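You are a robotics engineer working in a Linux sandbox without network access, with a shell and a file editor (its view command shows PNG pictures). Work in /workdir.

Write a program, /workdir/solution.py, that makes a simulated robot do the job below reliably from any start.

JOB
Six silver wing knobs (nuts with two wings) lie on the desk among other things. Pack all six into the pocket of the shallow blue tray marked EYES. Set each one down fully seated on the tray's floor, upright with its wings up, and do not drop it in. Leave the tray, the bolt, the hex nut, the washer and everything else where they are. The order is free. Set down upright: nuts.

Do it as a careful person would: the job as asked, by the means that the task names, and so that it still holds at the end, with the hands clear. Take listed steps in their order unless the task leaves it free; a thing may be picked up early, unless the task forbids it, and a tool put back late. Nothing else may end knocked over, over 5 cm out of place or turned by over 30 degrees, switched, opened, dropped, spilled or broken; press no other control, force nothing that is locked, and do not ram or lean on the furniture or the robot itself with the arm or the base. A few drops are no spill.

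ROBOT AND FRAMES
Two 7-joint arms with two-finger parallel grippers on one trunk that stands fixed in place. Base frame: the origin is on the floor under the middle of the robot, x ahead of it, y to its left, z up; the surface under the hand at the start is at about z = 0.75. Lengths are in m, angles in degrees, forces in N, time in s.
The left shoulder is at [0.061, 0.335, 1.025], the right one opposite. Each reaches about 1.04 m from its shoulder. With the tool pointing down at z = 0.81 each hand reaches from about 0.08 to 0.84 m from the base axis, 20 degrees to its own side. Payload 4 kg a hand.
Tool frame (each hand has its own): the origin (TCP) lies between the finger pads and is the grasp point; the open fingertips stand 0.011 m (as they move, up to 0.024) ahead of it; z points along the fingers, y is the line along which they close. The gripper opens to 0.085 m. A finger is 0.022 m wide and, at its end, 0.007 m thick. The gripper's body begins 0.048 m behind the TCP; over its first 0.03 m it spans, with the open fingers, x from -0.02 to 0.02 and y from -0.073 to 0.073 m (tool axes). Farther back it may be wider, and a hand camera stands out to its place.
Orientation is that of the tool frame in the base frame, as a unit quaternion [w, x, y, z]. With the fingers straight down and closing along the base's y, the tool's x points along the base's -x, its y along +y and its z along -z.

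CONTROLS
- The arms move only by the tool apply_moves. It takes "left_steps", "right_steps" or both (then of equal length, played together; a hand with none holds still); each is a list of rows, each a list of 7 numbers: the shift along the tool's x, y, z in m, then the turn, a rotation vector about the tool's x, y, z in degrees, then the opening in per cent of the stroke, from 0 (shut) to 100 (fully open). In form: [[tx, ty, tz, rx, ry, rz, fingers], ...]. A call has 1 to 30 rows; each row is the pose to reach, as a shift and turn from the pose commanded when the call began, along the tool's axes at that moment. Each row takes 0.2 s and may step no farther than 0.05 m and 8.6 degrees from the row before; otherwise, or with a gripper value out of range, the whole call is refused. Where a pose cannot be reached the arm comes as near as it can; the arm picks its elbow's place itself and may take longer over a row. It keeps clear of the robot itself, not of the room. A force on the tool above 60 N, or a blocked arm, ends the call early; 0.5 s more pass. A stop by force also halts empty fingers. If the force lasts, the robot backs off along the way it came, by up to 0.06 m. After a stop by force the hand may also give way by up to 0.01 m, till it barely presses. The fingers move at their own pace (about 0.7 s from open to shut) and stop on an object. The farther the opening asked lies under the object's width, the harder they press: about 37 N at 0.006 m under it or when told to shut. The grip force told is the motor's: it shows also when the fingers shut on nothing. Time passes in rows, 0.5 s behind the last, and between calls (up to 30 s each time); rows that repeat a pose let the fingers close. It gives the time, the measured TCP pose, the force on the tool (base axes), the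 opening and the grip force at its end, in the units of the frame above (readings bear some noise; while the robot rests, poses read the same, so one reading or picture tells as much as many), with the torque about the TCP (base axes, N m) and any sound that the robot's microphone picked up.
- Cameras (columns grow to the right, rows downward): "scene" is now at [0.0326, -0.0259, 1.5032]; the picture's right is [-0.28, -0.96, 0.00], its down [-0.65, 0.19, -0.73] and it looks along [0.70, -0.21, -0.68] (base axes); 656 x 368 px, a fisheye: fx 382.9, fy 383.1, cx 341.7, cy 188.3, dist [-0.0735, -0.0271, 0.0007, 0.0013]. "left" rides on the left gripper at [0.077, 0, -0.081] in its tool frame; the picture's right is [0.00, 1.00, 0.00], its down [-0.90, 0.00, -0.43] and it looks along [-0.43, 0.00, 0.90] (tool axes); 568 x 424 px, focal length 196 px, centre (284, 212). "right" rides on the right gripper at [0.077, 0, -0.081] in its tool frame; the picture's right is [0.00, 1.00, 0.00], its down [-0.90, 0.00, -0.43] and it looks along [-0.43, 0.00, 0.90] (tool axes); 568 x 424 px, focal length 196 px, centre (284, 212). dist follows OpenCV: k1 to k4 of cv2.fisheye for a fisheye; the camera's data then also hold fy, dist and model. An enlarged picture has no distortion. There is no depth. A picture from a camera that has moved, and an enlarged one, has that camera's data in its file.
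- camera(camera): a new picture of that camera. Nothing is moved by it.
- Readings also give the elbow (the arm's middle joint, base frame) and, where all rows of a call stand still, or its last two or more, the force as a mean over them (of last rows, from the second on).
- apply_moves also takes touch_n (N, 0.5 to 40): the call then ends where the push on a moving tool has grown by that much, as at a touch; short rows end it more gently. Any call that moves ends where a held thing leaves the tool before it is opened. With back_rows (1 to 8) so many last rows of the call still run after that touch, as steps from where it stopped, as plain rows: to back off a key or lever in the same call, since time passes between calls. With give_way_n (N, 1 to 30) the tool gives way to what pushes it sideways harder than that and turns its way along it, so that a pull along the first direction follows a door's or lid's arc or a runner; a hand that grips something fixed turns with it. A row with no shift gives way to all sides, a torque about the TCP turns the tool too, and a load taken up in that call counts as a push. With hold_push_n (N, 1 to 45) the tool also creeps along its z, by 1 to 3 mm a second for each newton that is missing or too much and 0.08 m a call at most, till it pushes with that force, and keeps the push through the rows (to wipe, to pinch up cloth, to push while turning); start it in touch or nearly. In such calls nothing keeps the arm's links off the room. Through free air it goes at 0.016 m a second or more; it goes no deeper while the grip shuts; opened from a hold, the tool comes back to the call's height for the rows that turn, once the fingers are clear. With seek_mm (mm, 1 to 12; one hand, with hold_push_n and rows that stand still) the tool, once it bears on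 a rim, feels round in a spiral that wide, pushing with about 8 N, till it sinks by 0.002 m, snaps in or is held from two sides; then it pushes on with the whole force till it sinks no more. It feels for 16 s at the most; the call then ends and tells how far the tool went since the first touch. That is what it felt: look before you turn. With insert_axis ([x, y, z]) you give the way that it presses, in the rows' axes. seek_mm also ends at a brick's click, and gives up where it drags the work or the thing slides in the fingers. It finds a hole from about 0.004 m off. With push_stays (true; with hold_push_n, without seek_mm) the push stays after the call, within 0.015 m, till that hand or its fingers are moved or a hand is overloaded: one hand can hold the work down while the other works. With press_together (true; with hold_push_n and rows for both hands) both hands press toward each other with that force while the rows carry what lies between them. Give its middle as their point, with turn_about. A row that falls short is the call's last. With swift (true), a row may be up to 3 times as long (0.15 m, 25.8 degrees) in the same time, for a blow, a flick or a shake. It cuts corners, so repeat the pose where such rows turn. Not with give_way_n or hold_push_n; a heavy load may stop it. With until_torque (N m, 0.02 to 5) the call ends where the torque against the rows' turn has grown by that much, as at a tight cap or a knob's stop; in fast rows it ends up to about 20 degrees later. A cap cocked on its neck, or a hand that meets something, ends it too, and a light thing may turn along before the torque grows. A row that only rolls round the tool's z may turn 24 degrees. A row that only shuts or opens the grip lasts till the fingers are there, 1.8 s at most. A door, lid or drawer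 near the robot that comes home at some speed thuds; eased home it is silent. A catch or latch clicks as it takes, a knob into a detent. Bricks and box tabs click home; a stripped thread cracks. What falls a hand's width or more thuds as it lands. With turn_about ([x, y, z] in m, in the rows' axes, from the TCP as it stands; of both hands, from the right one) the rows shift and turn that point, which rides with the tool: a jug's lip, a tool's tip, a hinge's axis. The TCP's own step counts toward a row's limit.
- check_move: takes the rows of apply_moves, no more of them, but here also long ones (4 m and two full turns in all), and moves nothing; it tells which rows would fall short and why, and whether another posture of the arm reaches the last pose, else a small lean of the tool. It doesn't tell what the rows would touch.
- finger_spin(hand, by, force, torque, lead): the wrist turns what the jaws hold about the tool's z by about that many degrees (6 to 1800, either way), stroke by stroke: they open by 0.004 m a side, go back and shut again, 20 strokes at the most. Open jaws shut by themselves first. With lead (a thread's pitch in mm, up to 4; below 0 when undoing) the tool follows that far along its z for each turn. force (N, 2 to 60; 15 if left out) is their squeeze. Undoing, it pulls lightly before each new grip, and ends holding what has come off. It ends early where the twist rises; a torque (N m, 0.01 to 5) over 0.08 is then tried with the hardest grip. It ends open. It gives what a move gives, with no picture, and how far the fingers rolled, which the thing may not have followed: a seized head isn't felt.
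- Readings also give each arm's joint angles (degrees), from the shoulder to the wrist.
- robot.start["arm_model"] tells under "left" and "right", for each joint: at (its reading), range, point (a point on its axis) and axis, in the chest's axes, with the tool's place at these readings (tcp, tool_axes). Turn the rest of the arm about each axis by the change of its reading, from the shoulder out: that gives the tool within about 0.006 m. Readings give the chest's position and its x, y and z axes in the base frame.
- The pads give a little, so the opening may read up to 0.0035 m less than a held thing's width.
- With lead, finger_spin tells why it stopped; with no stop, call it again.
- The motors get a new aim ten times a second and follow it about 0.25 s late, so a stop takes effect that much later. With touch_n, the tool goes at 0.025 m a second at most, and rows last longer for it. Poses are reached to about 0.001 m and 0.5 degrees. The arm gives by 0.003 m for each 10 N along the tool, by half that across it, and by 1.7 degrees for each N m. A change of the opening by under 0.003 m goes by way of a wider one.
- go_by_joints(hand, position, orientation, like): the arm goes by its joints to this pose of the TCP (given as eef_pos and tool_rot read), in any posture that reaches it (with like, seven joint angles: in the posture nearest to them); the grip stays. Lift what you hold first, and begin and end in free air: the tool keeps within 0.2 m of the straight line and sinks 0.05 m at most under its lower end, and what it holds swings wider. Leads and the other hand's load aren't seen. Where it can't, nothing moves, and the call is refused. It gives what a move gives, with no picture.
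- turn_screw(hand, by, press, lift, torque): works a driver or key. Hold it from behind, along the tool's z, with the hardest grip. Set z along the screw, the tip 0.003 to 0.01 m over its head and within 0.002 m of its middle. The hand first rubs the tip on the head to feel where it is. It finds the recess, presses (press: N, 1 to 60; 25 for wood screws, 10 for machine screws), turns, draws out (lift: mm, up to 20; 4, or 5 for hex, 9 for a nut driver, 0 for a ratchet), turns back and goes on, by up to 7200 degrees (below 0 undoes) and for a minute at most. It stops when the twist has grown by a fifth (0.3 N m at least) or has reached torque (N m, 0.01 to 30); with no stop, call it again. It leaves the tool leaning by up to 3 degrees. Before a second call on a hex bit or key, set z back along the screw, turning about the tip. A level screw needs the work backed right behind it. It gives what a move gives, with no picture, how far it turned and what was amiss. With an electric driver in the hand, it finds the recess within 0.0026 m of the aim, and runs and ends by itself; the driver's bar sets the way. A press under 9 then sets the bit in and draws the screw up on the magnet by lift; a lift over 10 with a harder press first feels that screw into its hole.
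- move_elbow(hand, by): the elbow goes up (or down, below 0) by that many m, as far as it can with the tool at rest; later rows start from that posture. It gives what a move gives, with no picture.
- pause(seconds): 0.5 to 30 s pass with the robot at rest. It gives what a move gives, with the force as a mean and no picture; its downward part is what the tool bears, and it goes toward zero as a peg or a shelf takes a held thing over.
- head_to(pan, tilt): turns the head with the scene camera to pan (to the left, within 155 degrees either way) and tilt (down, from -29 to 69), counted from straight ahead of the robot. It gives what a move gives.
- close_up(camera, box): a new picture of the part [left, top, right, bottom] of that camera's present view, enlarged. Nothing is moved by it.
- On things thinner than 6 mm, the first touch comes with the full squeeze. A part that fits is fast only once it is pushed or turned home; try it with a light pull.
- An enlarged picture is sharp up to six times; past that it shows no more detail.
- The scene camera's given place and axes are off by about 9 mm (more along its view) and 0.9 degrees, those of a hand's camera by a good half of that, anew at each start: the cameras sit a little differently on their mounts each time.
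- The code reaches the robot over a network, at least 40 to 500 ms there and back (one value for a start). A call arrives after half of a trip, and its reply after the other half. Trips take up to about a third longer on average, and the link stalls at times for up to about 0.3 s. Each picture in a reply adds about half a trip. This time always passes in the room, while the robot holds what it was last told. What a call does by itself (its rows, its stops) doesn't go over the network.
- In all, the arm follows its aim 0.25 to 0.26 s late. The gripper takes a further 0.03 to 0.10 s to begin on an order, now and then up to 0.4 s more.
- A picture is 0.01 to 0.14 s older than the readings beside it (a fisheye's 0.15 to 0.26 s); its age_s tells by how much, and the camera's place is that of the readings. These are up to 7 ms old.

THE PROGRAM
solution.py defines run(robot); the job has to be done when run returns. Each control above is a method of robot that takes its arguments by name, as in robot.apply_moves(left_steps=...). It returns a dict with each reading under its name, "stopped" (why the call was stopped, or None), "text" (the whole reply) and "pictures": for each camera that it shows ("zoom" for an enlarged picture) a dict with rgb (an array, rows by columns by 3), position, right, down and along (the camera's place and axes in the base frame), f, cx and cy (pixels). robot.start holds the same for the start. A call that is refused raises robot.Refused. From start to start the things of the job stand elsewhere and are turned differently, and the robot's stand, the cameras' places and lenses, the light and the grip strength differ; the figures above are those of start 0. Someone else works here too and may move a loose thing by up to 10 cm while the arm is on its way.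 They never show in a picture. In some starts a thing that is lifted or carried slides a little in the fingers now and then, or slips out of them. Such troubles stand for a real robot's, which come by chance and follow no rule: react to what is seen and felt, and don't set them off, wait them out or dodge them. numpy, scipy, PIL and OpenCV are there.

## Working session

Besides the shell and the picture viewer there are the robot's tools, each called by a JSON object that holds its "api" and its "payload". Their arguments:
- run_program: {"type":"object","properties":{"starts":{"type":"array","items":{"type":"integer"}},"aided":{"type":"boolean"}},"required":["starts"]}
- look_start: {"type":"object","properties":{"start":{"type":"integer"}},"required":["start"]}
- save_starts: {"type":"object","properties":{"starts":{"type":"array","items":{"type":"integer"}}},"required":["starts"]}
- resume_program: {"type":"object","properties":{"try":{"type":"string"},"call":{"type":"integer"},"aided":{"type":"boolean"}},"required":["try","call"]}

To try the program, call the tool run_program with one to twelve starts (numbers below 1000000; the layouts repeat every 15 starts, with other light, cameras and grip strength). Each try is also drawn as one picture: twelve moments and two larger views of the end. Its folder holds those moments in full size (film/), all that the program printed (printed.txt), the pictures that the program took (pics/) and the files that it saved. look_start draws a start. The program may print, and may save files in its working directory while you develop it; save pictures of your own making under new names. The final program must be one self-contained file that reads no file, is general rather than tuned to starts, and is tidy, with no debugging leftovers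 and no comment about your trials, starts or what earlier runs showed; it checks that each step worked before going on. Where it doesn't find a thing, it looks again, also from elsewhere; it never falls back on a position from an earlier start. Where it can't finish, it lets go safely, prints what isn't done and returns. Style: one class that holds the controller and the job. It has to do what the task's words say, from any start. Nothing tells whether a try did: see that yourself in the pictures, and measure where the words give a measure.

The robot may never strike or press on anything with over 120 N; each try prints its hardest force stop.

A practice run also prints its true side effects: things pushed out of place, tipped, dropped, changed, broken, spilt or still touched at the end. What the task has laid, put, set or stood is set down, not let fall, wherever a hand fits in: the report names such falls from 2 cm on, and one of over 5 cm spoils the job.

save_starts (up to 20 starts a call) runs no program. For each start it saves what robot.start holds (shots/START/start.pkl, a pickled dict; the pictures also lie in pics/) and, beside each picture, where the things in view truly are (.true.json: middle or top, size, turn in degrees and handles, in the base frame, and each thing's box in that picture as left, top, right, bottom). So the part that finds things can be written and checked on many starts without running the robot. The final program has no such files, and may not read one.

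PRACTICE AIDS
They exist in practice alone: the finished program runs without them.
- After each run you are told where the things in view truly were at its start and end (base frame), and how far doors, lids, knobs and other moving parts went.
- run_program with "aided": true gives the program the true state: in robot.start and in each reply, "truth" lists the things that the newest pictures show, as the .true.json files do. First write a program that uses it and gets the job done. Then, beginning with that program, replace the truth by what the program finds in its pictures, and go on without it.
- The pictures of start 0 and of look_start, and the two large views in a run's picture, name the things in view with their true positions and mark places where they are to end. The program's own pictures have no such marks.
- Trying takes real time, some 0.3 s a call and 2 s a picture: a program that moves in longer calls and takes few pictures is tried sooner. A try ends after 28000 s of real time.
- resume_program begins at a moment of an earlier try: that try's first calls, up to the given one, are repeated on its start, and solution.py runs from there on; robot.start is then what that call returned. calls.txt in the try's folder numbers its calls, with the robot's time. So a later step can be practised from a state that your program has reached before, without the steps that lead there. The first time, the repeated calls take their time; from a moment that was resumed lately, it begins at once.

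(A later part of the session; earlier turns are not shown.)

```bash
cd /workdir/dev && sed -n 330,720p core.py
```

```text
    return np.vstack(points), doubled(np.vstack(normals))


def fit_nut(pic, near, floor, reach):
    """The wing nut, upright or lying, that best explains the edges near a point; `lead` is above nought if it is one.

    Edges must agree in all directions, as those of a straight rim or a bolt do not.
    """
    view = patch(pic, np.array([near[0], near[1], floor + 0.008]), 0.026 + reach, 0.0004)
    fine = edge_field(view["rgb"], 1.0, 0.006, 0.65)
    coarse = cv2.GaussianBlur(fine, (0, 0), 1.2)
    span = np.arange(-reach, reach + 1e-6, 0.0008) / 0.0004
    shifts = np.stack(np.meshgrid(span, span), -1).reshape(-1, 1, 2)
    best, nut = -np.inf, None
    for rest, (roll, height) in RESTS.items():
        start = np.array([near[0], near[1], floor + height])

        def agreement(v):
            points, angles = nut_edges(view, (v[0], v[1], start[2]), turn("z", v[2]) @ turn("x", roll))
            return (sample(fine, points[None])[0] * angles).sum(1), angles

        trials = []
        for yaw in range(0, 360 if roll else 180, 8 if roll else 6):
            points, angles = nut_edges(view, start, turn("z", yaw) @ turn("x", roll))
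            scores = sample(coarse, points + shifts).reshape(len(shifts), -1) @ angles.ravel().astype(np.float32)
            centre = on_plane(view, project(view, start) + shifts[scores.argmax(), 0], start[2])
            trials.append((scores.max() / len(points), centre[0], centre[1], yaw))
        for trial in sorted(trials)[-2:]:
            v = climb(lambda v: agreement(v)[0].mean(), trial[1:], (0.0006, 0.0006, 2.5), 0.1)
            edges, angles = agreement(v)
            directions = np.maximum(angles @ ring(1, 0, 12)[:, :2].T, 0)
            score = (edges.mean() + (edges @ directions / directions.sum(0)).min()) / 2
            DBG_all = locals().get("DBG_all", []) + [(rest, np.round(v[:2], 4).tolist(), round(v[2]), round(float(score), 2))]
            if score > best:
                best, nut = score, dict(centre=np.array([v[0], v[1], start[2]]), yaw=v[2], rest=rest, floor=floor)
        if best > 0.6 and not roll:
            break
    DBG("      fit", np.round(near[:2], 3), nut and nut["rest"], max(DBG_all[:2], key=lambda f: f[3]), max(DBG_all[2:], key=lambda f: f[3], default=None))
    return dict(nut, lead=best - LEAST_MATCH[nut["rest"]])


def fit_tray(pic, starts):
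    """The tray's (x, y, yaw) whose outline best parts blue from desk, and the share of that outline which does."""
    blue = np.clip((blueness(pic["rgb"]) - 0.03) / 0.2, 0, 1)
    light = cv2.GaussianBlur(pic["rgb"].astype(np.float32).mean(2), (0, 0), 0.6)
    desk = ((1 - blue) * np.clip(5 * light / np.percentile(light, 90) - 1.25, 0, 1)).astype(np.float32)

    def score(tray, offsets):
        corners = [np.insert(tray_rim(tray), 2, DESK_Z + z, 1) for z in (0, TRAY_HEIGHT)]
        points, normals, _ = outline(np.clip(project(pic, np.vstack(corners)), -2000, 2000), 4)
        steps = np.array(offsets)[:, None, None] * normals
        return (sample(blue, points - steps) * sample(desk, points + steps)).mean()

    def refined(tray, offsets, size):
        return climb(lambda v: score(v, offsets), tray, (size / 1000, size / 1000, size), 0.07)

    best = max((refined(start, (2, 5, 10, 20), 12) for start in starts), key=lambda v: score(v, (2, 5)))
    best = refined(refined(best, (1, 2, 4), 3), (0.7, 1.5), 1)
    return best, score(best, (2,))


def fit_mount(pic, width):
    """How far a hand camera sits off its given place, from the finger pads' edges in its picture; and a score."""
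    ends = np.concatenate([(PAD_EDGES + (0, width / 2, tip_reach(width))) * (1, side, 1) for side in (1, -1)])
    given = dict(pic, position=EYE, right=EYE_AXES[:, 0], down=EYE_AXES[:, 1], along=EYE_AXES[:, 2])
    t = np.linspace(0, 1, 12)[:, None]
    fine = edge_field(pic["rgb"], 1.2, 0.03)
    coarse = cv2.GaussianBlur(fine, (0, 0), 3)

    def score(offset, field):
        uv = project(shifted(given, offset), ends)
        angles = -doubled(unit(uv[:, 1] - uv[:, 0]))
        return (sample(field, uv[:, :1] * (1 - t) + uv[:, 1:] * t) * angles[:, None]).sum(2).mean()

    grid = 1e-3 * np.mgrid[-12:13, -12:13, -21:22:3, :1].reshape(4, -1).T
    trials = sorted(grid, key=lambda offset: score(offset, coarse))[-4:]
    for field in (coarse, fine):
        trials = [climb(lambda v: score(v, field), v, (0.0003, 0.0003, 0.001, 0.4), 0.05) for v in trials]
    best = max(trials, key=lambda offset: score(offset, fine))
    return best, score(best, fine)


# ------------------------------------------------------------------------------------------------ height map

def cells(points):
    """The map's (row, column) under points."""
    index = np.rint((np.asarray(points)[..., :2] - CORNER) / CELL).astype(int)
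    return np.clip(index[..., 0], 0, GRID[0] - 1), np.clip(index[..., 1], 0, GRID[1] - 1)


def footprint(points, grown=0.0):
    """The cells within a distance of the convex hull of points."""
    mask = np.zeros(GRID, np.uint8)
    corners = np.rint(16 * (np.asarray(points)[:, 1::-1] - CORNER[::-1]) / CELL).astype(np.int32)
    cv2.fillConvexPoly(mask, cv2.convexHull(corners), 1, shift=4)
    return room(mask == 0) <= grown if grown else mask > 0


def round_nut(nut):
    """The cells on which a nut and its shadow show in the height map."""
    return footprint(NUT_POINTS @ nut_axes(nut).T + nut["centre"], 0.016)


def hull_of(mask):
    """The cells within the convex hull of a mask's cells."""
    return footprint(CORNER + CELL * np.argwhere(mask)) if mask.any() else mask


def room(free):
    """For each cell, the distance to the nearest one that is not free."""
    return CELL * cv2.distanceTransform(free.astype(np.uint8), cv2.DIST_L2, 5)


def from_above(pic, image, height):
    """A picture's image (of floats) or mask as it falls on the map's cells at a height over the desk."""
    lens = np.array([[pic["f"], 0, pic["cx"] - 0.5], [0, pic["f"], pic["cy"] - 0.5], [0, 0, 1]])
    plane = np.column_stack([(0, CELL, 0), (CELL, 0, 0), (*CORNER, DESK_Z + height) - pic["position"]])
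    warp = lens @ np.array([pic["right"], pic["down"], pic["along"]]) @ plane
    if image.dtype.kind == "f":
        return cv2.warpPerspective(image, warp, GRID[::-1], flags=cv2.INTER_LINEAR | cv2.WARP_INVERSE_MAP)
    ahead = warp[2, 0] * np.arange(GRID[1]) + warp[2, 1] * np.arange(GRID[0])[:, None] > -warp[2, 2]
    mask = cv2.warpPerspective(image.astype(np.uint8), warp, GRID[::-1], flags=cv2.INTER_NEAREST | cv2.WARP_INVERSE_MAP)
    return (mask > 0) & ahead


def glints(pic):
    """The cells at which a picture has a peak of fine detail with edges in all directions, as on small metal parts."""
    def blurred(image):
        return cv2.GaussianBlur(image, (0, 0), 3.5)

    light = cv2.GaussianBlur(pic["rgb"].min(2).astype(np.float32), (0, 0), 0.6)
    light = from_above(pic, light / np.percentile(light, 90), 0.008)
    disc = cv2.getStructuringElement(cv2.MORPH_ELLIPSE, (5, 5))
    detail = blurred(cv2.morphologyEx(light, cv2.MORPH_CLOSE, disc) - cv2.morphologyEx(light, cv2.MORPH_OPEN, disc))
    edges = from_above(pic, edge_field(pic["rgb"], 0.7, 0.1), 0.008)
    crossing = blurred(np.linalg.norm(edges, axis=2)) - np.linalg.norm(blurred(edges), axis=2)
    return (detail == ndimage.maximum_filter(detail, 11)) & (detail > 0.055) & (crossing > 0.06)


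def ceiling(pic, bare):
    """For each cell, the lowest level at which a ray passes over it to one of a picture's pixels of bare desk."""
    heights = np.full(GRID, LEVELS[-1], np.float32)
    for level in LEVELS[::-1]:
        heights[from_above(pic, bare, level)] = level
    return heights


def distance_field(top):
    """The distance to the nearest obstacle of a height map, for each level and cell."""
    flat = [np.clip(room(top <= level + 1e-4) - CELL / 2, 0, 1) ** 2 for level in LEVELS]
    field = np.array(flat)
    for k in range(1, len(LEVELS)):
        for j in range(k):
            np.minimum(field[k], flat[j] + np.float32((LEVELS[k] - LEVELS[j + 1]) ** 2), out=field[k])
    return np.sqrt(field)


def risk(clearance, comfortable):
    """A cost that is nought from a comfortable clearance on and grows steeply toward none."""
    return np.maximum(1 - clearance / comfortable, 0) ** 2 + 4 * np.maximum(1 - clearance / 0.004, 0) ** 2


class NutPacker:
    """The controller and the job. A step that does not work raises RuntimeError; the job then looks again."""

    def __init__(self, robot):
        self.robot = robot
        self.readings = robot.start
        self.random = np.random.default_rng(0)
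        self.mounts = {}  # each hand camera's offset from its given place
        self.openings = {hand: robot.start[hand + "_grip_width"] for hand in SIDES}
        self.working = None  # the hand that is over the desk; the other one is parked
        self.grip = None  # how that hand holds a nut, if it does
        self.top = np.full(GRID, LEVELS[-1], np.float32)
        self.desk = np.zeros(GRID, bool)
        self.field = None
        self.views = []  # the last pictures' places and ceilings
        self.tray, self.tray_score = None, 0.0
        self.nuts = []
        self.target = None  # the nut in work
        self.troubles = []  # where nuts stood with which something went wrong

    # ------------------------------------------------------------------------------------------------ motion

    def axes(self, hand):
        return Rotation.from_quat(np.roll(self.readings[hand + "_tool_rot"], -1)).as_matrix()

    def pose(self, hand):
        position, axes, side = np.array(self.readings[hand + "_eef_pos"]), self.axes(hand), SIDES[hand]
        yaw = np.degrees(np.arctan2(-axes[0, 1], axes[1, 1]))
        way = position - SHOULDER * (1, side, 1)
        roughly = 180 - side * self.readings[hand + "_joint angles"][6] + np.degrees(np.arctan2(way[1], way[0]))
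        tilt = np.degrees(np.arctan2(axes[2, 0], -axes[2, 2]))
        return np.array([*position, yaw + 360 * round((roughly - yaw) / 360), tilt])

    def play(self, hand, poses, **options):
        """Sends poses as the rows of one call; returns why it was stopped, if it was."""
        position, axes = np.array(self.readings[hand + "_eef_pos"]), self.axes(hand)
        turns = Rotation.from_matrix(axes.T @ tool_axes(poses)).as_rotvec(degrees=True)
        fingers = np.full(len(poses), min(100, 100 * self.openings[hand] / STROKE))
        rows = np.column_stack([(poses[:, :3] - position) @ axes, turns, fingers])
        self.readings = self.robot.apply_moves(**{hand + "_steps": rows.tolist()}, **options)
        return self.readings["stopped"]

    def move(self, hand, *corners, step=0.03):
        """Goes in straight lines through poses, and checks that the hand got to the last one."""
        poses = [self.pose(hand)]
        for corner in corners:
            way = corner - poses[-1]
            rows = int(1 + max(np.linalg.norm(way[:3]) / step, np.linalg.norm(way[3:]) / 7.5))
            poses += list(np.linspace(poses[-1], corner, rows + 1)[1:])
        for part in np.array_split(np.array(poses[1:]), 1 + len(poses) // 22):
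            stopped = self.play(hand, np.vstack([part, part[-1]]))
            miss = self.pose(hand) - part[-1]
            if stopped or np.linalg.norm(miss[:3]) > 0.008 or np.linalg.norm(miss[3:]) > 4:
                raise RuntimeError(f"the {hand} hand did not get where it was sent: {stopped or 'out of reach'}")
            if self.grip and not self.holding(hand):
                raise RuntimeError("the nut left the fingers")

    def lower(self, hand, goal):
        """Goes down to a pose, in stages that each correct the one before, until it touches something.

        Returns how far above the pose it ended, and whether by a touch.
        """
        height = self.pose(hand)[2] - goal[2]
        for above, step in ((height - 0.012, 0.005), (0.01, 0.005), (0.0, 0.002)):
            start = self.pose(hand)
            rows = int(np.ceil((start[2] - goal[2] - above) / step))
            if rows > 0 and above >= 0:
                if self.play(hand, np.linspace(start, raised(goal, above), min(rows, 30) + 1)[1:], touch_n=3):
                    return self.pose(hand)[2] - goal[2], True
        return self.pose(hand)[2] - goal[2], False

    def set_fingers(self, hand, width):
        self.openings[hand] = width
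        self.play(hand, np.array([self.pose(hand)] * 2))
        return self.readings[hand + "_grip_width"]

    def clear_the_view(self):
        """Brings both arms into their usual posture and out of the head camera's view of the desk."""
        for hand, side in SIDES.items():
            if np.abs(np.subtract(self.readings[hand + "_joint angles"], POSTURE)).max() > 75:
                x, y, _, yaw, tilt = self.pose(hand)
                self.play(hand, np.linspace(self.pose(hand), (min(x, 0.45), y, 1.19, yaw, tilt), 12))
                self.readings = self.robot.go_by_joints(hand=hand, position=[0.45, side * 0.22, 1.19],
                                                        orientation=[0, 0, 1, 0], like=POSTURE)
            _, y, _, yaw, _ = self.pose(hand)
            self.move(hand, np.array([0.4, y, 0.96, yaw + side * 40, 0]), PARKED[hand])

    def take_turn(self, hand):
        """Makes a hand the working one, or neither of them, and parks the other."""
        if self.working not in (None, hand):
            self.travel(self.working, PARKED[self.working])
        self.working = hand

    # ---------------------------------------------------------------------------------------------- planning

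    def other_things(self):
        """The height map less the tray and the nuts, whose shapes are known. It ends a little off the desk."""
        top = self.top.copy()
        if self.tray is not None:
            top[footprint(tray_rim(self.tray), 0.02)] = 0
        for nut in self.nuts:
            top[round_nut(nut)] = 0
        gap, nearest = ndimage.distance_transform_edt(~self.desk, CELL, return_indices=True)
        return np.where(gap < 0.05, top[tuple(nearest)], 0)

    def distance(self, points):
        """How far points are from the height map, the tray's walls and the nuts other than the one in work."""
        if self.field is None:
            self.field = distance_field(self.other_things())
        level = np.clip(np.searchsorted(LEVELS, points[..., 2] - DESK_Z, "right") - 1, 0, None)
        distance = self.field[(level, *cells(points))]
        low = points[..., 2] < DESK_Z + 0.07
        some, nearest = points[low], distance[low]
        if self.tray is not None:
            nearest = np.minimum(nearest, distance_to_walls(self.tray, some))
        for nut in self.nuts:
            if nut is not self.target:
                near = np.abs(some - nut["centre"]).max(1) < 0.06
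                nearest[near] = np.minimum(nearest[near], distance_to_nut(nut, some[near]))
        distance[low] = nearest
        return distance

    def space_at(self, points, height=0.006):
        """How much free room there is round points (x, y) at a height over the desk."""
        return self.distance(np.insert(points[:, :2], 2, DESK_Z + height, 1))

    def judge(self, hand, poses, shape):
        """The clearance of hand and forearm at each pose, and how far the arm is beyond its ease there."""
        wrist, elbow, beyond = arm_shape(SIDES[hand], poses)
        points = poses[:, None, :3] + shape[:, :3] @ tool_axes(poses).transpose(0, 2, 1)
        forearm = wrist[:, None] + (elbow - wrist)[:, None] * np.linspace(0.1, 0.7, 7)[:, None]
        return np.minimum((self.distance(points) - shape[:, 3]).min(1), self.distance(forearm).min(1) - 0.06), beyond

    def costs(self, hand, poses, shape, comfortable, lift=0.0):
        """The cost of being at each pose, and of rising from it; infinite where that cannot be done."""
        beyond = np.maximum(*(arm_shape(SIDES[hand], p)[2] for p in (poses, raised(poses, lift))))
        cost = np.full(len(poses), np.inf)
        for some in np.array_split(np.flatnonzero(beyond <= 0), 1 + len(poses) // 500):
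            clearance = self.judge(hand, poses[some], shape)[0]
            cost[some] = np.where(clearance > 0.0012, risk(clearance, comfortable), np.inf)
        return cost + 0.2 * np.maximum(1 + beyond / 25, 0) ** 2

    def travel(self, hand, goal):
        """Goes to a pose by a short route that keeps clear of things, and a load low over the desk."""
        start = self.pose(hand)
        width = max(self.openings[hand], self.readings[hand + "_grip_width"])
        shape = hand_shape(width, self.grip["load"] if self.grip else None, 0.008)
        ends, beyond_ends = self.judge(hand, np.array([start, goal]), shape)
        lowest = min(start[2], goal[2])
        if ends[1] < -0.002:
            raise RuntimeError(f"there is no room for the {hand} hand where it is to go")

        def assess(vias, samples):
            """For routes by way of two poses each: their cost, and how much clearance and reach they lack."""
            corners = np.concatenate([[[start]] * len(vias), vias, [[goal]] * len(vias)], 1)
            legs = np.diff(corners, axis=1)
            poses = corners[:, :-1, None] + legs[:, :, None] * np.linspace(0, 1, samples + 1)[1:, None]
            clearance, beyond = (v.reshape(poses.shape[:3]) for v in self.judge(hand, poses.reshape(-1, 5), shape))
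            beyond = np.maximum(beyond - max(beyond_ends.max(), 0) - 5, 0)
            needed = [c - 0.0015 + 0.3 * np.maximum(apart(poses, end) - 0.03, 0) for c, end in zip(ends, (start, goal))]
            lack = np.maximum(np.minimum(np.minimum(*needed), 0.007) - clearance, 0) * 1000 + beyond
            toll = 1 + 3 * risk(clearance, 0.025) + 2 * lack
            if self.grip:
                toll += 60 * (poses[..., 2] - lowest) + 10 * ~self.desk[cells(poses)]
            lengths = np.linalg.norm(legs * (1, 1, 1, 0.001, 0.003), axis=2)
            return (lengths * toll.mean(2)).sum(1), clearance.min((1, 2)), lack.max((1, 2))

        straight = np.linspace(start, goal, 4)[1:3]
        for attempt in range(7):
            vias = straight
            for spread in (1, 0.7, 0.5, 0.3, 0.2, 0.1) if attempt else ():
                trials = vias + spread * self.random.normal(size=(60, 2, 5)) * (0.08, 0.08, 0.02 * attempt, 40, 15)
                trials[..., 2] = np.maximum(trials[..., 2], lowest)
                trials[0] = vias
                vias = trials[assess(trials, 8 + 3 * attempt)[0].argmin()]
            _, clearance, lack = assess(vias[None], 60)
            DBG("      route", attempt, np.round(clearance, 4), np.round(lack, 2), np.round(vias, 3).tolist()) if lack and attempt else None
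            if not lack and (attempt or clearance > min(0.025, ends.min() - 0.002)):
                DBG("   travel", hand, np.round(start, 3), np.round(goal, 3), "straight" if vias is straight else np.round(vias, 2).tolist(), "clear", np.round(clearance, 3), np.round(ends, 3), attempt)
                corners = [*vias, goal] if attempt else [goal]
                return self.move(hand, *corners, step=0.018 if self.grip or clearance < 0.015 else 0.035)
        raise RuntimeError(f"the {hand} hand finds no clear way")

    def go_to_see(self, target, distance, hands=SIDES, angles=(0, 12, 24), slant=0):
        """Brings a hand camera to where it sees a point, at one of some angles to the fingers; returns the hand.

        A slanting view is taken from a side from which there was none lately.
        """
        yaw, tilt, angle = (v.ravel() for v in np.meshgrid(np.arange(-30, 400, 15), (-24, -12, 0, 12, 24), angles))
        poses = np.column_stack([np.zeros((len(yaw), 3)), yaw, tilt])
        axes = tool_axes(poses)
        sight = axes[..., 2] * np.cos(np.radians(angle))[:, None] - axes[..., 0] * np.sin(np.radians(angle))[:, None]
        eyes = (target[0], target[1], DESK_Z) - distance * sight
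        poses[:, :3] = eyes - axes @ EYE
        stale = sum(0.015 * slant * np.exp(-apart(eyes, place) / 0.05) for place, _ in self.views)
        options = []
        for hand in hands:
            cost = self.costs(hand, poses, hand_shape(self.openings[hand], step=0.008), 0.04)
            cost += 0.01 * np.abs(np.abs(angle - tilt) - slant) + 0.003 * np.abs(tilt)
            cost += 0.001 * np.abs(yaw - self.pose(hand)[3]) + 0.4 * (hand != self.working)
            cost += np.where(poses[:, 2] < DESK_Z + 0.07, np.inf, 0) + stale
            options.append((cost.min(), hand, cost.argmin()))
        cost, hand, k = min(options)
        if not np.isfinite(cost):
            raise RuntimeError("no hand gets a view of that place")
        self.take_turn(hand)
        self.travel(hand, poses[k])
        return hand

    def best_place(self, hand, grip, spots, floor):
        """The cost and the pose for setting a held nut down on the best of some spots (x, y, wings' yaw, cost)."""
        spots = np.vstack([spots - np.outer(spots[:, 2] // 180 - k, (0, 0, 180, 0)) for k in range(-1, 3)])
        poses = np.zeros((len(spots), 5))
        poses[:, 3:] = (grip["skew"], grip["tilt"] + grip["swing"])
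        shape = hand_shape(grip["width"] + NARROW_GAP, grip["load"])
        poses[:, 2] = floor - (grip["load"] @ tool_axes(poses[0])[2]).min()
        poses[:, 3] += spots[:, 2]
        poses[:, :2] = spots[:, :2] - (tool_axes(poses) @ grip["centre"])[:, :2]
        cost = self.costs(hand, poses, shape, 0.008, CARRY_HEIGHT) + spots[:, 3]
        change = np.abs(poses - grip["pose"])
        cost += 0.0003 * change[:, 3] + 0.3 * ((apart(poses, grip["pose"]) > 0.008) | (change[:, 3] > 6))
        return cost.min(), poses[cost.argmin()]

    def tray_spots(self, anywhere=False):
        """The free slots of the tray, or all of its free floor, as spots for best_place()."""
        spin = turn("z", self.tray[2])[:2, :2].T
        slots = np.array(SLOTS) @ spin + self.tray[:2]
        slots = slots[self.space_at(slots) > HUB_FOOT + 0.004]
        if not anywhere:
```

```bash
cd /workdir/dev && sed -n 720,1151p core.py
```

```text
        if not anywhere:
            return np.array([(*slot, self.tray[2] + 90 + skew, (skew / 50) ** 2) for slot in slots
                             for skew in (0, 12, -12, 24, -24)]).reshape(-1, 4)
        points = np.mgrid[-0.052:0.053:0.004, -0.032:0.033:0.004].reshape(2, -1).T @ spin + self.tray[:2]
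        points = points[self.space_at(points) > HUB_FOOT + 0.005]
        off_slot = np.min([apart(points, slot) for slot in slots] + [np.full(len(points), 0.03)], 0)
        return np.array([(*points[k], self.tray[2] + yaw, 20 * off_slot[k]) for k in np.argsort(off_slot)[:60]
                         for yaw in range(0, 180, 22)]).reshape(-1, 4)

    def desk_spots(self, near):
        """Roomy spots on the desk that both hands reach, as spots for best_place()."""
        points = np.mgrid[0.38:0.7:0.02, -0.2:0.21:0.02].reshape(2, -1).T
        points = points[(room(self.desk)[cells(points)] > 0.03) & ~self.in_tray(points, 0.03)]
        cost = 20 * np.maximum(0.05 - self.space_at(points), 0) + 10 * np.maximum(0.14 - self.space_at(points, 0.08), 0)
        cost += 0.3 * apart(points, near) + apart(points, (0.5, 0)) ** 2
        return np.array([(*points[k], yaw, cost[k]) for k in np.argsort(cost)[:24:2] for yaw in range(0, 180, 30)])

    def in_tray(self, points, margin=0.0):
        if self.tray is None:
            return False
        across = (points[..., :2] - self.tray[:2]) @ turn("z", self.tray[2])[:2, :2]
        return np.all(np.abs(across) < TRAY_HALF + margin, -1)

    def nuts_in_tray(self):
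        return [nut for nut in self.nuts if self.in_tray(nut["centre"])]

    def tries(self, nut):
        return sum(apart(nut["centre"], point) < 0.025 for point in self.troubles)

    def best_pick(self, hand, grip, doubt):
        """The cost of taking a nut with a grip, the hand, and the grip with its best pose."""
        cost = self.costs(hand, grip["poses"], hand_shape(grip["opening"]), 0.012, 0.06) + grip["cost"]
        change = np.abs(grip["poses"][:, 3:] - self.pose(hand)[3:])
        cost += 0.0003 * change[:, 0] + 0.1 * (change.max(1) > 20) + 0.15 * (hand != self.working)
        cost += doubt * self.random.random(len(cost))
        return cost.min(), hand, dict(grip, pose=grip["poses"][cost.argmin()])

    def best_transfer(self, nut, picks):
        """Of some picks, the one with the best place for the nut: its cost, hand, grip, pose and floor.

        A slot of the tray comes first, then a handier spot on the desk, and last any other room in the tray.
        A nut that lies, or a packed one that is in the way, can only go to the desk.
        """
        destinations = [(1.2 + nut["moves"], self.desk_spots(nut["centre"]), DESK_Z)]
        if nut["rest"] == "upright" and not self.is_packed(nut):
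            destinations += [(toll, self.tray_spots(toll > 0), DESK_Z + TRAY_FLOOR) for toll in (0, 2.1)]
        best = (HOPELESS, None, None, None, None)
        for toll, spots, floor in sorted(destinations, key=lambda d: d[0]):
            for cost, hand, grip in sorted(picks, key=lambda pick: pick[0])[:24]:
                if len(spots) and toll + cost + 0.3 < best[0]:
                    more, pose = self.best_place(hand, grip, spots, floor)
                    if toll + cost + more < best[0]:
                        best = (toll + cost + more, hand, grip, pose, floor)
                        DBG_best = "toll %.1f pick %.2f place %.2f" % (toll, cost, more)
        DBG("  plan", np.round(nut["centre"], 4), round(nut["yaw"]), nut["rest"], *((best[1], best[2]["hold"], np.round(best[2]["pose"], 3), "skew", best[2]["skew"], "open", round(best[2]["opening"], 3), "->", np.round(best[3], 3), DBG_best) if best[1] else ["NONE"]))
        return best

    def plan(self, nut):
        """The cost, hand and grip for moving a nut; awkward grips are weighed only if the plain ones won't do."""
        self.target = nut
        for awkward in (0.3, np.inf):
            picks = [self.best_pick(hand, grip, 0.3 * self.tries(nut))
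                     for grip in grips(nut) if grip["cost"] < awkward for hand in SIDES]
            best = self.best_transfer(nut, picks)
            if best[0] < 1:
                break
        return best[:3]

    def plan_pick(self, nut):
        cost, hand, grip = self.plan(nut)
        if cost == HOPELESS:
            raise RuntimeError("no grip and place suit a nut")
        return hand, grip

    def plan_place(self, hand, nut):
        """The pose at which to set the held nut down, and the pose above it from which to do so."""
        best = self.best_transfer(nut, [(0, hand, self.grip)])
        if best[0] == HOPELESS:
            raise RuntimeError("there is no place for the nut in hand")
        pose, floor = best[3:]
        return pose, raised(pose, CARRY_HEIGHT + DESK_Z - floor)

    # ----------------------------------------------------------------------------------------------- looking

    def carve(self, pic, bare):
        """Lowers the height map to the rays along which a picture shows the bare desk.

        The desk's mirror image in a glossy wall looks like shaded desk, so that counts only if two views agree.
        """
        bare = cv2.erode(bare, np.ones((3, 3), np.uint8))
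        light = gradients(pic["rgb"], 0.8)[0].mean(2)
        self.top = np.minimum(self.top, ceiling(pic, bare & (light > np.percentile(light, 90) - 0.3)))
        heights = ceiling(pic, bare)
        for place, earlier in self.views[-8:]:
            if apart(place, pic["position"]) > 0.05:
                self.top = np.minimum(self.top, np.maximum(heights, earlier))
        self.views = self.views[-8:] + [(pic["position"], heights)]

    def look_with_head(self):
        """Finds the desk and a first height map, with a margin for the doubt about the head camera's place."""
        self.readings = self.robot.head_to(pan=0, tilt=52)
        pic = self.robot.close_up(camera="scene", box=DESK_BOX)["pictures"]["zoom"]
        doubt = cv2.getStructuringElement(cv2.MORPH_ELLIPSE, (1 + 2 * round(0.022 * pic["f"]),) * 2)
        bare = bare_desk(pic)
        but_for_small_things = cv2.erode(cv2.morphologyEx(bare, cv2.MORPH_CLOSE, doubt, iterations=2), doubt)
        self.top = np.minimum(ceiling(pic, cv2.erode(bare, doubt)),
                              np.maximum(ceiling(pic, bare & but_for_small_things), 0.04))
        labels = ndimage.label(from_above(pic, bare, 0))[0]
        self.desk = room(hull_of((labels == np.bincount(labels[labels > 0]).argmax()) & (self.top == 0))) > 0.004

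    def calibrate(self, hand):
        """Finds where the hand's camera really sits, by looking at its own fingers against the bare desk."""
        self.set_fingers(hand, STROKE / 2)
        points = np.mgrid[0.36:0.7:0.02, -0.3:0.31:0.02].reshape(2, -1).T
        space = room(self.desk & (self.top < 0.05))[cells(points)] + 0.05 * SIDES[hand] * points[:, 1]
        for k in np.argsort(-space)[:80:10]:
            try:
                self.go_to_see(points[k], 0.26, [hand], angles=(42,), slant=20)
            except RuntimeError:
                continue
            pic = self.robot.close_up(camera=hand, box=FINGER_BOX)["pictures"]["zoom"]
            offset, score = fit_mount(pic, self.readings[hand + "_grip_width"])
            DBG("calibrate", hand, np.round(offset * (1000, 1000, 1000, 1), 1), round(score, 2))
            if score > 0.7:
                self.mounts[hand] = offset
                return
        raise RuntimeError(f"the {hand} camera does not see its fingers")

    def look(self, hand):
        """Takes a picture with a hand and updates the tray and the map; returns it and where small things lie."""
        pic = self.robot.camera(camera=hand)["pictures"][hand]
        pic = shifted(pic, self.mounts[hand])
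        bare, blue = bare_desk(pic), blueness(pic["rgb"]) > 0.15
        self.carve(pic, bare)
        self.update_tray(pic, blue)
        plain = from_above(pic, bare | blue, 0.006)
        peaks = glints(pic) & (ndimage.uniform_filter(plain * 1.0, 41) > 0.2) & (room(~self.desk) < 0.06)
        labels = ndimage.label(~plain)[0]
        for label in np.unique(labels[peaks & (self.top == 0)]):
            if 0 < (labels == label).sum() * CELL ** 2 < 0.002:
                self.top[labels == label] = np.maximum(self.top[labels == label], 0.012)
        open_desk = room(from_above(pic, bare, 0.006))
        self.nuts = [nut for nut in self.nuts if open_desk[cells(nut["centre"])] < 0.004]
        self.field = None
        DBG("      spots", [np.round(CORNER + CELL * k, 3).tolist() for k in np.argwhere(peaks)])
        return pic, CORNER + CELL * np.argwhere(peaks)

    def update_tray(self, pic, blue):
        """Takes the tray's place from a picture if that shows it better or elsewhere; nuts in it go along."""
        patches = room(from_above(pic, blue, TRAY_HEIGHT / 2) & self.desk) > 0.008
        count, _, sizes, middles = cv2.connectedComponentsWithStats(patches.astype(np.uint8))
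        if count < 2:
            return
        middle = CORNER + CELL * middles[1 + sizes[1:, 4].argmax(), ::-1]
        starts = [(*middle, yaw) for yaw in range(0, 180, 45)] + ([] if self.tray is None else [self.tray])
        tray, score = fit_tray(pic, starts)
        DBG("      tray", np.round(tray, 4), round(score, 2))
        if score < 0.45:
            return
        if self.tray is not None:
            turned = (tray[2] - self.tray[2] + 90) % 180 - 90
            if score < self.tray_score and apart(tray, self.tray) < 0.007 and abs(turned) < 4.5:
                return
            tray[2] = self.tray[2] + turned
            for nut in self.nuts:
                if self.in_tray(nut["centre"]):
                    nut["centre"][:2] = tray[:2] + turn("z", turned)[:2, :2] @ (nut["centre"][:2] - self.tray[:2])
                    nut["yaw"] += turned
        self.tray, self.tray_score = tray, min(score, 0.85)

    def examine(self, hand, pic, spot, reach=0.012):
        """Looks closely at a spot that a picture shows; returns the wing nut there, if there is one.

        A faint match will do for a nut that has shown clearly in the very same place.
        """
        floor = DESK_Z + TRAY_FLOOR * self.in_tray(spot)
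        point = np.array([spot[0], spot[1], floor + 0.008])
        uv, size = project(pic, point), np.array(pic["rgb"].shape[1::-1])
        half = np.array([4 / 3, 1]) * 0.04 * pic["f"] / max((point - pic["position"]) @ pic["along"], 0.08)
        if np.any(uv < half / 2) or np.any(uv > size - half / 2):
            return None
        box = np.r_[np.maximum(uv - half, 0), np.minimum(uv + half, size)].astype(int).tolist()
        close = shifted(self.robot.close_up(camera=hand, box=box)["pictures"]["zoom"], self.mounts[hand])
        nut = fit_nut(close, spot, floor, reach)
        known = min(self.nuts, key=lambda other: apart(other["centre"], nut["centre"]), default=None)
        gap = apart(known["centre"], nut["centre"]) if known else np.inf
        if gap < 0.005 and known["rest"] == nut["rest"]:
            nut["lead"] += min(known["lead"], 0.1)
        if nut["lead"] < 0:
            return None
        if gap > 0.013:
            known = dict(moves=0)
            self.nuts.append(known)
        known.update(nut)
        self.field = None
        return known

    def forget(self, nut):
        self.nuts = [other for other in self.nuts if other is not nut]
        self.field = None

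    def confirm(self, hand, nut):
        """Checks that a nut is still where it was seen, and measures it anew."""
        pic, _ = self.look(hand)
        if self.examine(hand, pic, nut["centre"]) is not nut:
            self.forget(nut)
            raise RuntimeError("a nut is no longer where it was seen")

    def look_past_load(self, hand):
        """Looks down past the held nut for nuts that have left their places in the tray or come near its own."""
        before = len(self.nuts_in_tray())
        pic, spots = self.look(hand)
        empty = room(from_above(pic, blueness(pic["rgb"]) > 0.15, TRAY_FLOOR + HUB_HEIGHT)) > 0.005
        for nut in self.nuts_in_tray():
            over_the_rim = on_plane(pic, project(pic, nut["centre"]), DESK_Z + TRAY_HEIGHT)
            if empty[cells(nut["centre"])] and self.in_tray(over_the_rim, -0.008):
                self.forget(nut)
        load = self.load_centre(hand)
        hidden = on_plane(pic, project(pic, load), DESK_Z + NUT_MIDDLE)
        for spot in spots[(apart(spots, load) < 0.07) & (apart(spots, hidden) > 0.02)]:
            if all(apart(spot, nut["centre"]) > 0.008 for nut in self.nuts):
                self.examine(hand, pic, spot, 0.01)
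        if len(self.nuts_in_tray()) < before:
            raise RuntimeError("a nut has left its place in the tray")

    def scan(self, hand, near):
        """Takes a picture and examines the small things in it, from a point outward, while nuts are missing."""
        pic, spots = self.look(hand)
        for spot in sorted(spots, key=lambda spot: apart(spot, near)):
            new = all(apart(spot, nut["centre"]) > 0.02 for nut in self.nuts)
            if len(self.nuts) < NUT_COUNT and new and apart(spot, near) < 0.3:
                self.examine(hand, pic, spot)

    def visit(self, point, distance, hands=SIDES, slant=0):
        """Scans the desk round a point, if a hand can get a view of it."""
        try:
            self.scan(self.go_to_see(point, distance, hands, slant=slant), point)
        except RuntimeError as trouble:
            print("Skipping a view, as", trouble)

    def survey_points(self, hand):
        """Points from whose views a hand sees its half of the desk."""
        points = CORNER + CELL * np.argwhere(self.desk)
        front = points[:, 0].min()
        edges = np.percentile(points[points[:, 0] < front + 0.15, 1], (0, 100))
        middle, half = edges.mean(), SIDES[hand] * np.ptp(edges) / 2
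        return [(front + 0.08, middle + 0.6 * half), (front + 0.22, middle + 0.3 * half)]

    def survey(self):
        for hand in SIDES:
            self.take_turn(hand)
            self.calibrate(hand)
            self.scan(hand, self.pose(hand))
            for point in self.survey_points(hand):
                self.visit(point, 0.32, [hand])

    def search(self, last_seen, thoroughly):
        """Looks for missing nuts or the tray: where one was last seen, then all over the desk from other sides."""
        points = [last_seen] * 2 + [point for hand in SIDES for point in self.survey_points(hand)]
        if thoroughly:
            grid = np.mgrid[0.2:1:0.12, -0.65:0.5:0.12].reshape(2, -1).T + 0.12 * self.random.random(2)
            grid = grid[(self.desk & (self.top < 0.03))[cells(grid)]]
            points += list(grid[grid[:, 0] < grid[:, 0].min() + 0.4])
        for k, point in enumerate(points):
            if point is not None and (len(self.nuts) < NUT_COUNT or self.tray is None):
                self.visit(point, 0.26, slant=0 if k == 1 else 24)

    # --------------------------------------------------------------------------------------------------- job

    def holding(self, hand):
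        return abs(self.readings[hand + "_grip_width"] - self.grip["reading"]) < 0.0012 + 0.15 * self.grip["reading"]

    def load_centre(self, hand):
        return self.pose(hand)[:3] + self.axes(hand) @ self.grip["centre"]

    def pick(self, nut):
        """Looks at a nut from just above, takes hold of it and lifts it; returns the hand."""
        hand, grip = self.plan_pick(nut)
        for _ in range(3):
            self.take_turn(hand)
            self.openings[hand] = grip["opening"]
            self.travel(hand, raised(grip["pose"], 0.06))
            self.confirm(hand, nut)
            before = hand
            hand, grip = self.plan_pick(nut)
            change = raised(grip["pose"], 0.06) - self.pose(before)
            if hand == before and np.linalg.norm(change[:3]) < 0.02 and np.linalg.norm(change[3:]) < 25:
                break
        self.take_turn(hand)
        self.openings[hand] = grip["opening"]
        self.travel(hand, raised(grip["pose"], 0.04))
        short, _ = self.lower(hand, grip["pose"])
        if short > 0.003:
            raise RuntimeError("the fingers met something before they were round the nut")
        self.grip = dict(grip, source=self.pose(hand))
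        self.set_fingers(hand, 0)
        if not self.holding(hand):
            raise RuntimeError("the fingers did not close on the nut as they should")
        self.top[round_nut(nut)] = 0
        self.forget(nut)
        self.move(hand, raised(self.pose(hand), CARRY_HEIGHT + DESK_Z - nut["floor"]), step=0.012)
        return hand

    def hover_over_place(self, hand, nut):
        """Carries the held nut to a place that is still free when seen from just above; returns its pose there."""
        pose, above = self.plan_place(hand, nut)
        for _ in range(4):
            self.travel(hand, above)
            self.grip["pose"] = pose
            self.look_past_load(hand)
            pose, above = self.plan_place(hand, nut)
            if apart(pose, self.grip["pose"]) < 0.008 and abs(pose[3] - self.grip["pose"][3]) < 15:
                break
        self.travel(hand, above)
        return pose

    def let_go(self, hand):
        self.set_fingers(hand, max(self.readings[hand + "_grip_width"] + 0.002, self.grip["width"]) + NARROW_GAP)
        self.grip = None

    def place(self, hand, nut):
        """Sets the held nut down by touch, and lets go only if that comes at the floor; returns where it stands."""
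        pose = self.hover_over_place(hand, nut)
        above = self.pose(hand)
        short, touched = self.lower(hand, raised(pose, -OVERSHOOT))
        DBG("  set down", round(short - OVERSHOOT, 4), touched)
        if not touched or short > 2 * OVERSHOOT or not self.holding(hand):
            self.move(hand, above, step=0.012)
            raise RuntimeError("the nut did not come down on the floor")
        spot = self.load_centre(hand)
        self.let_go(hand)
        self.move(hand, raised(self.pose(hand), 0.06), step=0.012)
        return spot

    def transfer(self, nut):
        """Moves one nut and checks, from above, how it stands."""
        hand = self.pick(nut)
        skew = self.grip["skew"]
        spot = self.place(hand, nut)
        nut.update(centre=spot, yaw=self.pose(hand)[3] - skew, moves=nut["moves"] + 1)
        self.nuts.append(nut)
        self.target = None
        self.confirm(self.go_to_see(spot, 0.22), nut)

    def make_room(self, nut):
        """Sets the neighbours of a loose nut in the tray out on the desk, nearest first, until it is easy to take."""
        for other in sorted(self.nuts_in_tray(), key=lambda other: apart(other["centre"], nut["centre"]))[1:]:
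            if self.plan(nut)[0] < CRAMPED:
                return
            if self.plan(other)[0] < HOPELESS:
                self.transfer(other)

    def recover(self):
        """After a failed step: puts back what is held, if anything is, and lifts the hand clear."""
        hand = self.working
        if self.grip:
            if self.readings[hand + "_grip_width"] > 0.002 and self.pose(hand)[2] > self.grip["source"][2] + 0.01:
                try:
                    self.travel(hand, raised(self.grip["source"], CARRY_HEIGHT))
                except RuntimeError as trouble:
                    print("Setting the nut down here, as", trouble)
                self.lower(hand, raised(self.pose(hand), self.grip["source"][2] - self.pose(hand)[2] - OVERSHOOT))
            self.let_go(hand)
        pose = self.pose(hand)
        self.play(hand, np.linspace(pose, raised(pose, max(DESK_Z + 0.09 - pose[2], 0)), 7))

    def is_packed(self, nut):
        """Whether a nut stands in the tray. One that fell in is set down anew, unless no grip reaches it."""
        return self.in_tray(nut["centre"]) and nut["rest"] == "upright" and (nut["moves"] or self.tries(nut) > 1)

    def unpacked(self):
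        return NUT_COUNT - sum(bool(self.is_packed(nut)) for nut in self.nuts)

    def next_nut(self):
        """Of the nuts still to do: first those that lie loose in the tray, then those nearest the working hand."""
        todo = [nut for nut in self.nuts if not self.is_packed(nut) and self.tries(nut) < 6]
        side = SIDES[self.working]
        return min(todo, default=None,
                   key=lambda nut: (not self.in_tray(nut["centre"]), self.tries(nut) // 2, -side * nut["centre"][1]))

    def inspect(self):
        """Looks into the tray, measures every nut in it anew, and finds those that have come to lie elsewhere."""
        hand = self.go_to_see(self.tray, 0.22, angles=(0, 12))
        pic, _ = self.look(hand)
        for nut in self.nuts_in_tray():
            if self.examine(hand, pic, nut["centre"], 0.006) is not nut:
                self.forget(nut)
        if len(self.nuts) < NUT_COUNT:
            self.scan(hand, self.tray)

    def pack(self):
        last_seen, in_doubt = None, False
        for _ in range(40):
            if in_doubt or not self.unpacked():
                self.inspect()
            self.search(last_seen, thoroughly=self.tray is None or self.next_nut() is None)
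            nut = self.next_nut()
            if nut is None or self.tray is None:
                return
            last_seen, in_doubt = self.tray, False
            try:
                if self.in_tray(nut["centre"]):
                    self.make_room(nut)
                self.transfer(nut)
            except (RuntimeError, self.robot.Refused) as trouble:
                DBG("TROUBLE", trouble)
                print("Looking again, as", trouble)
                self.troubles.append(nut["centre"].copy())
                in_doubt = self.in_tray(self.pose(self.working), 0.05)
                last_seen = self.recover() or nut["centre"]
                self.forget(nut)
            self.target = None

    def run(self):
        try:
            self.clear_the_view()
            self.look_with_head()
            self.survey()
            self.pack()
            self.take_turn(None)
        except (RuntimeError, self.robot.Refused) as trouble:
            print("Stopping, as", trouble)
            if self.working:
                self.recover()
        if self.unpacked():
            print(f"Not done: {self.unpacked()} of the six wing nuts do not stand upright in the tray.")
        else:
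            print("All six wing nuts stand upright in the tray.")


def run(robot):
    NutPacker(robot).run()
```

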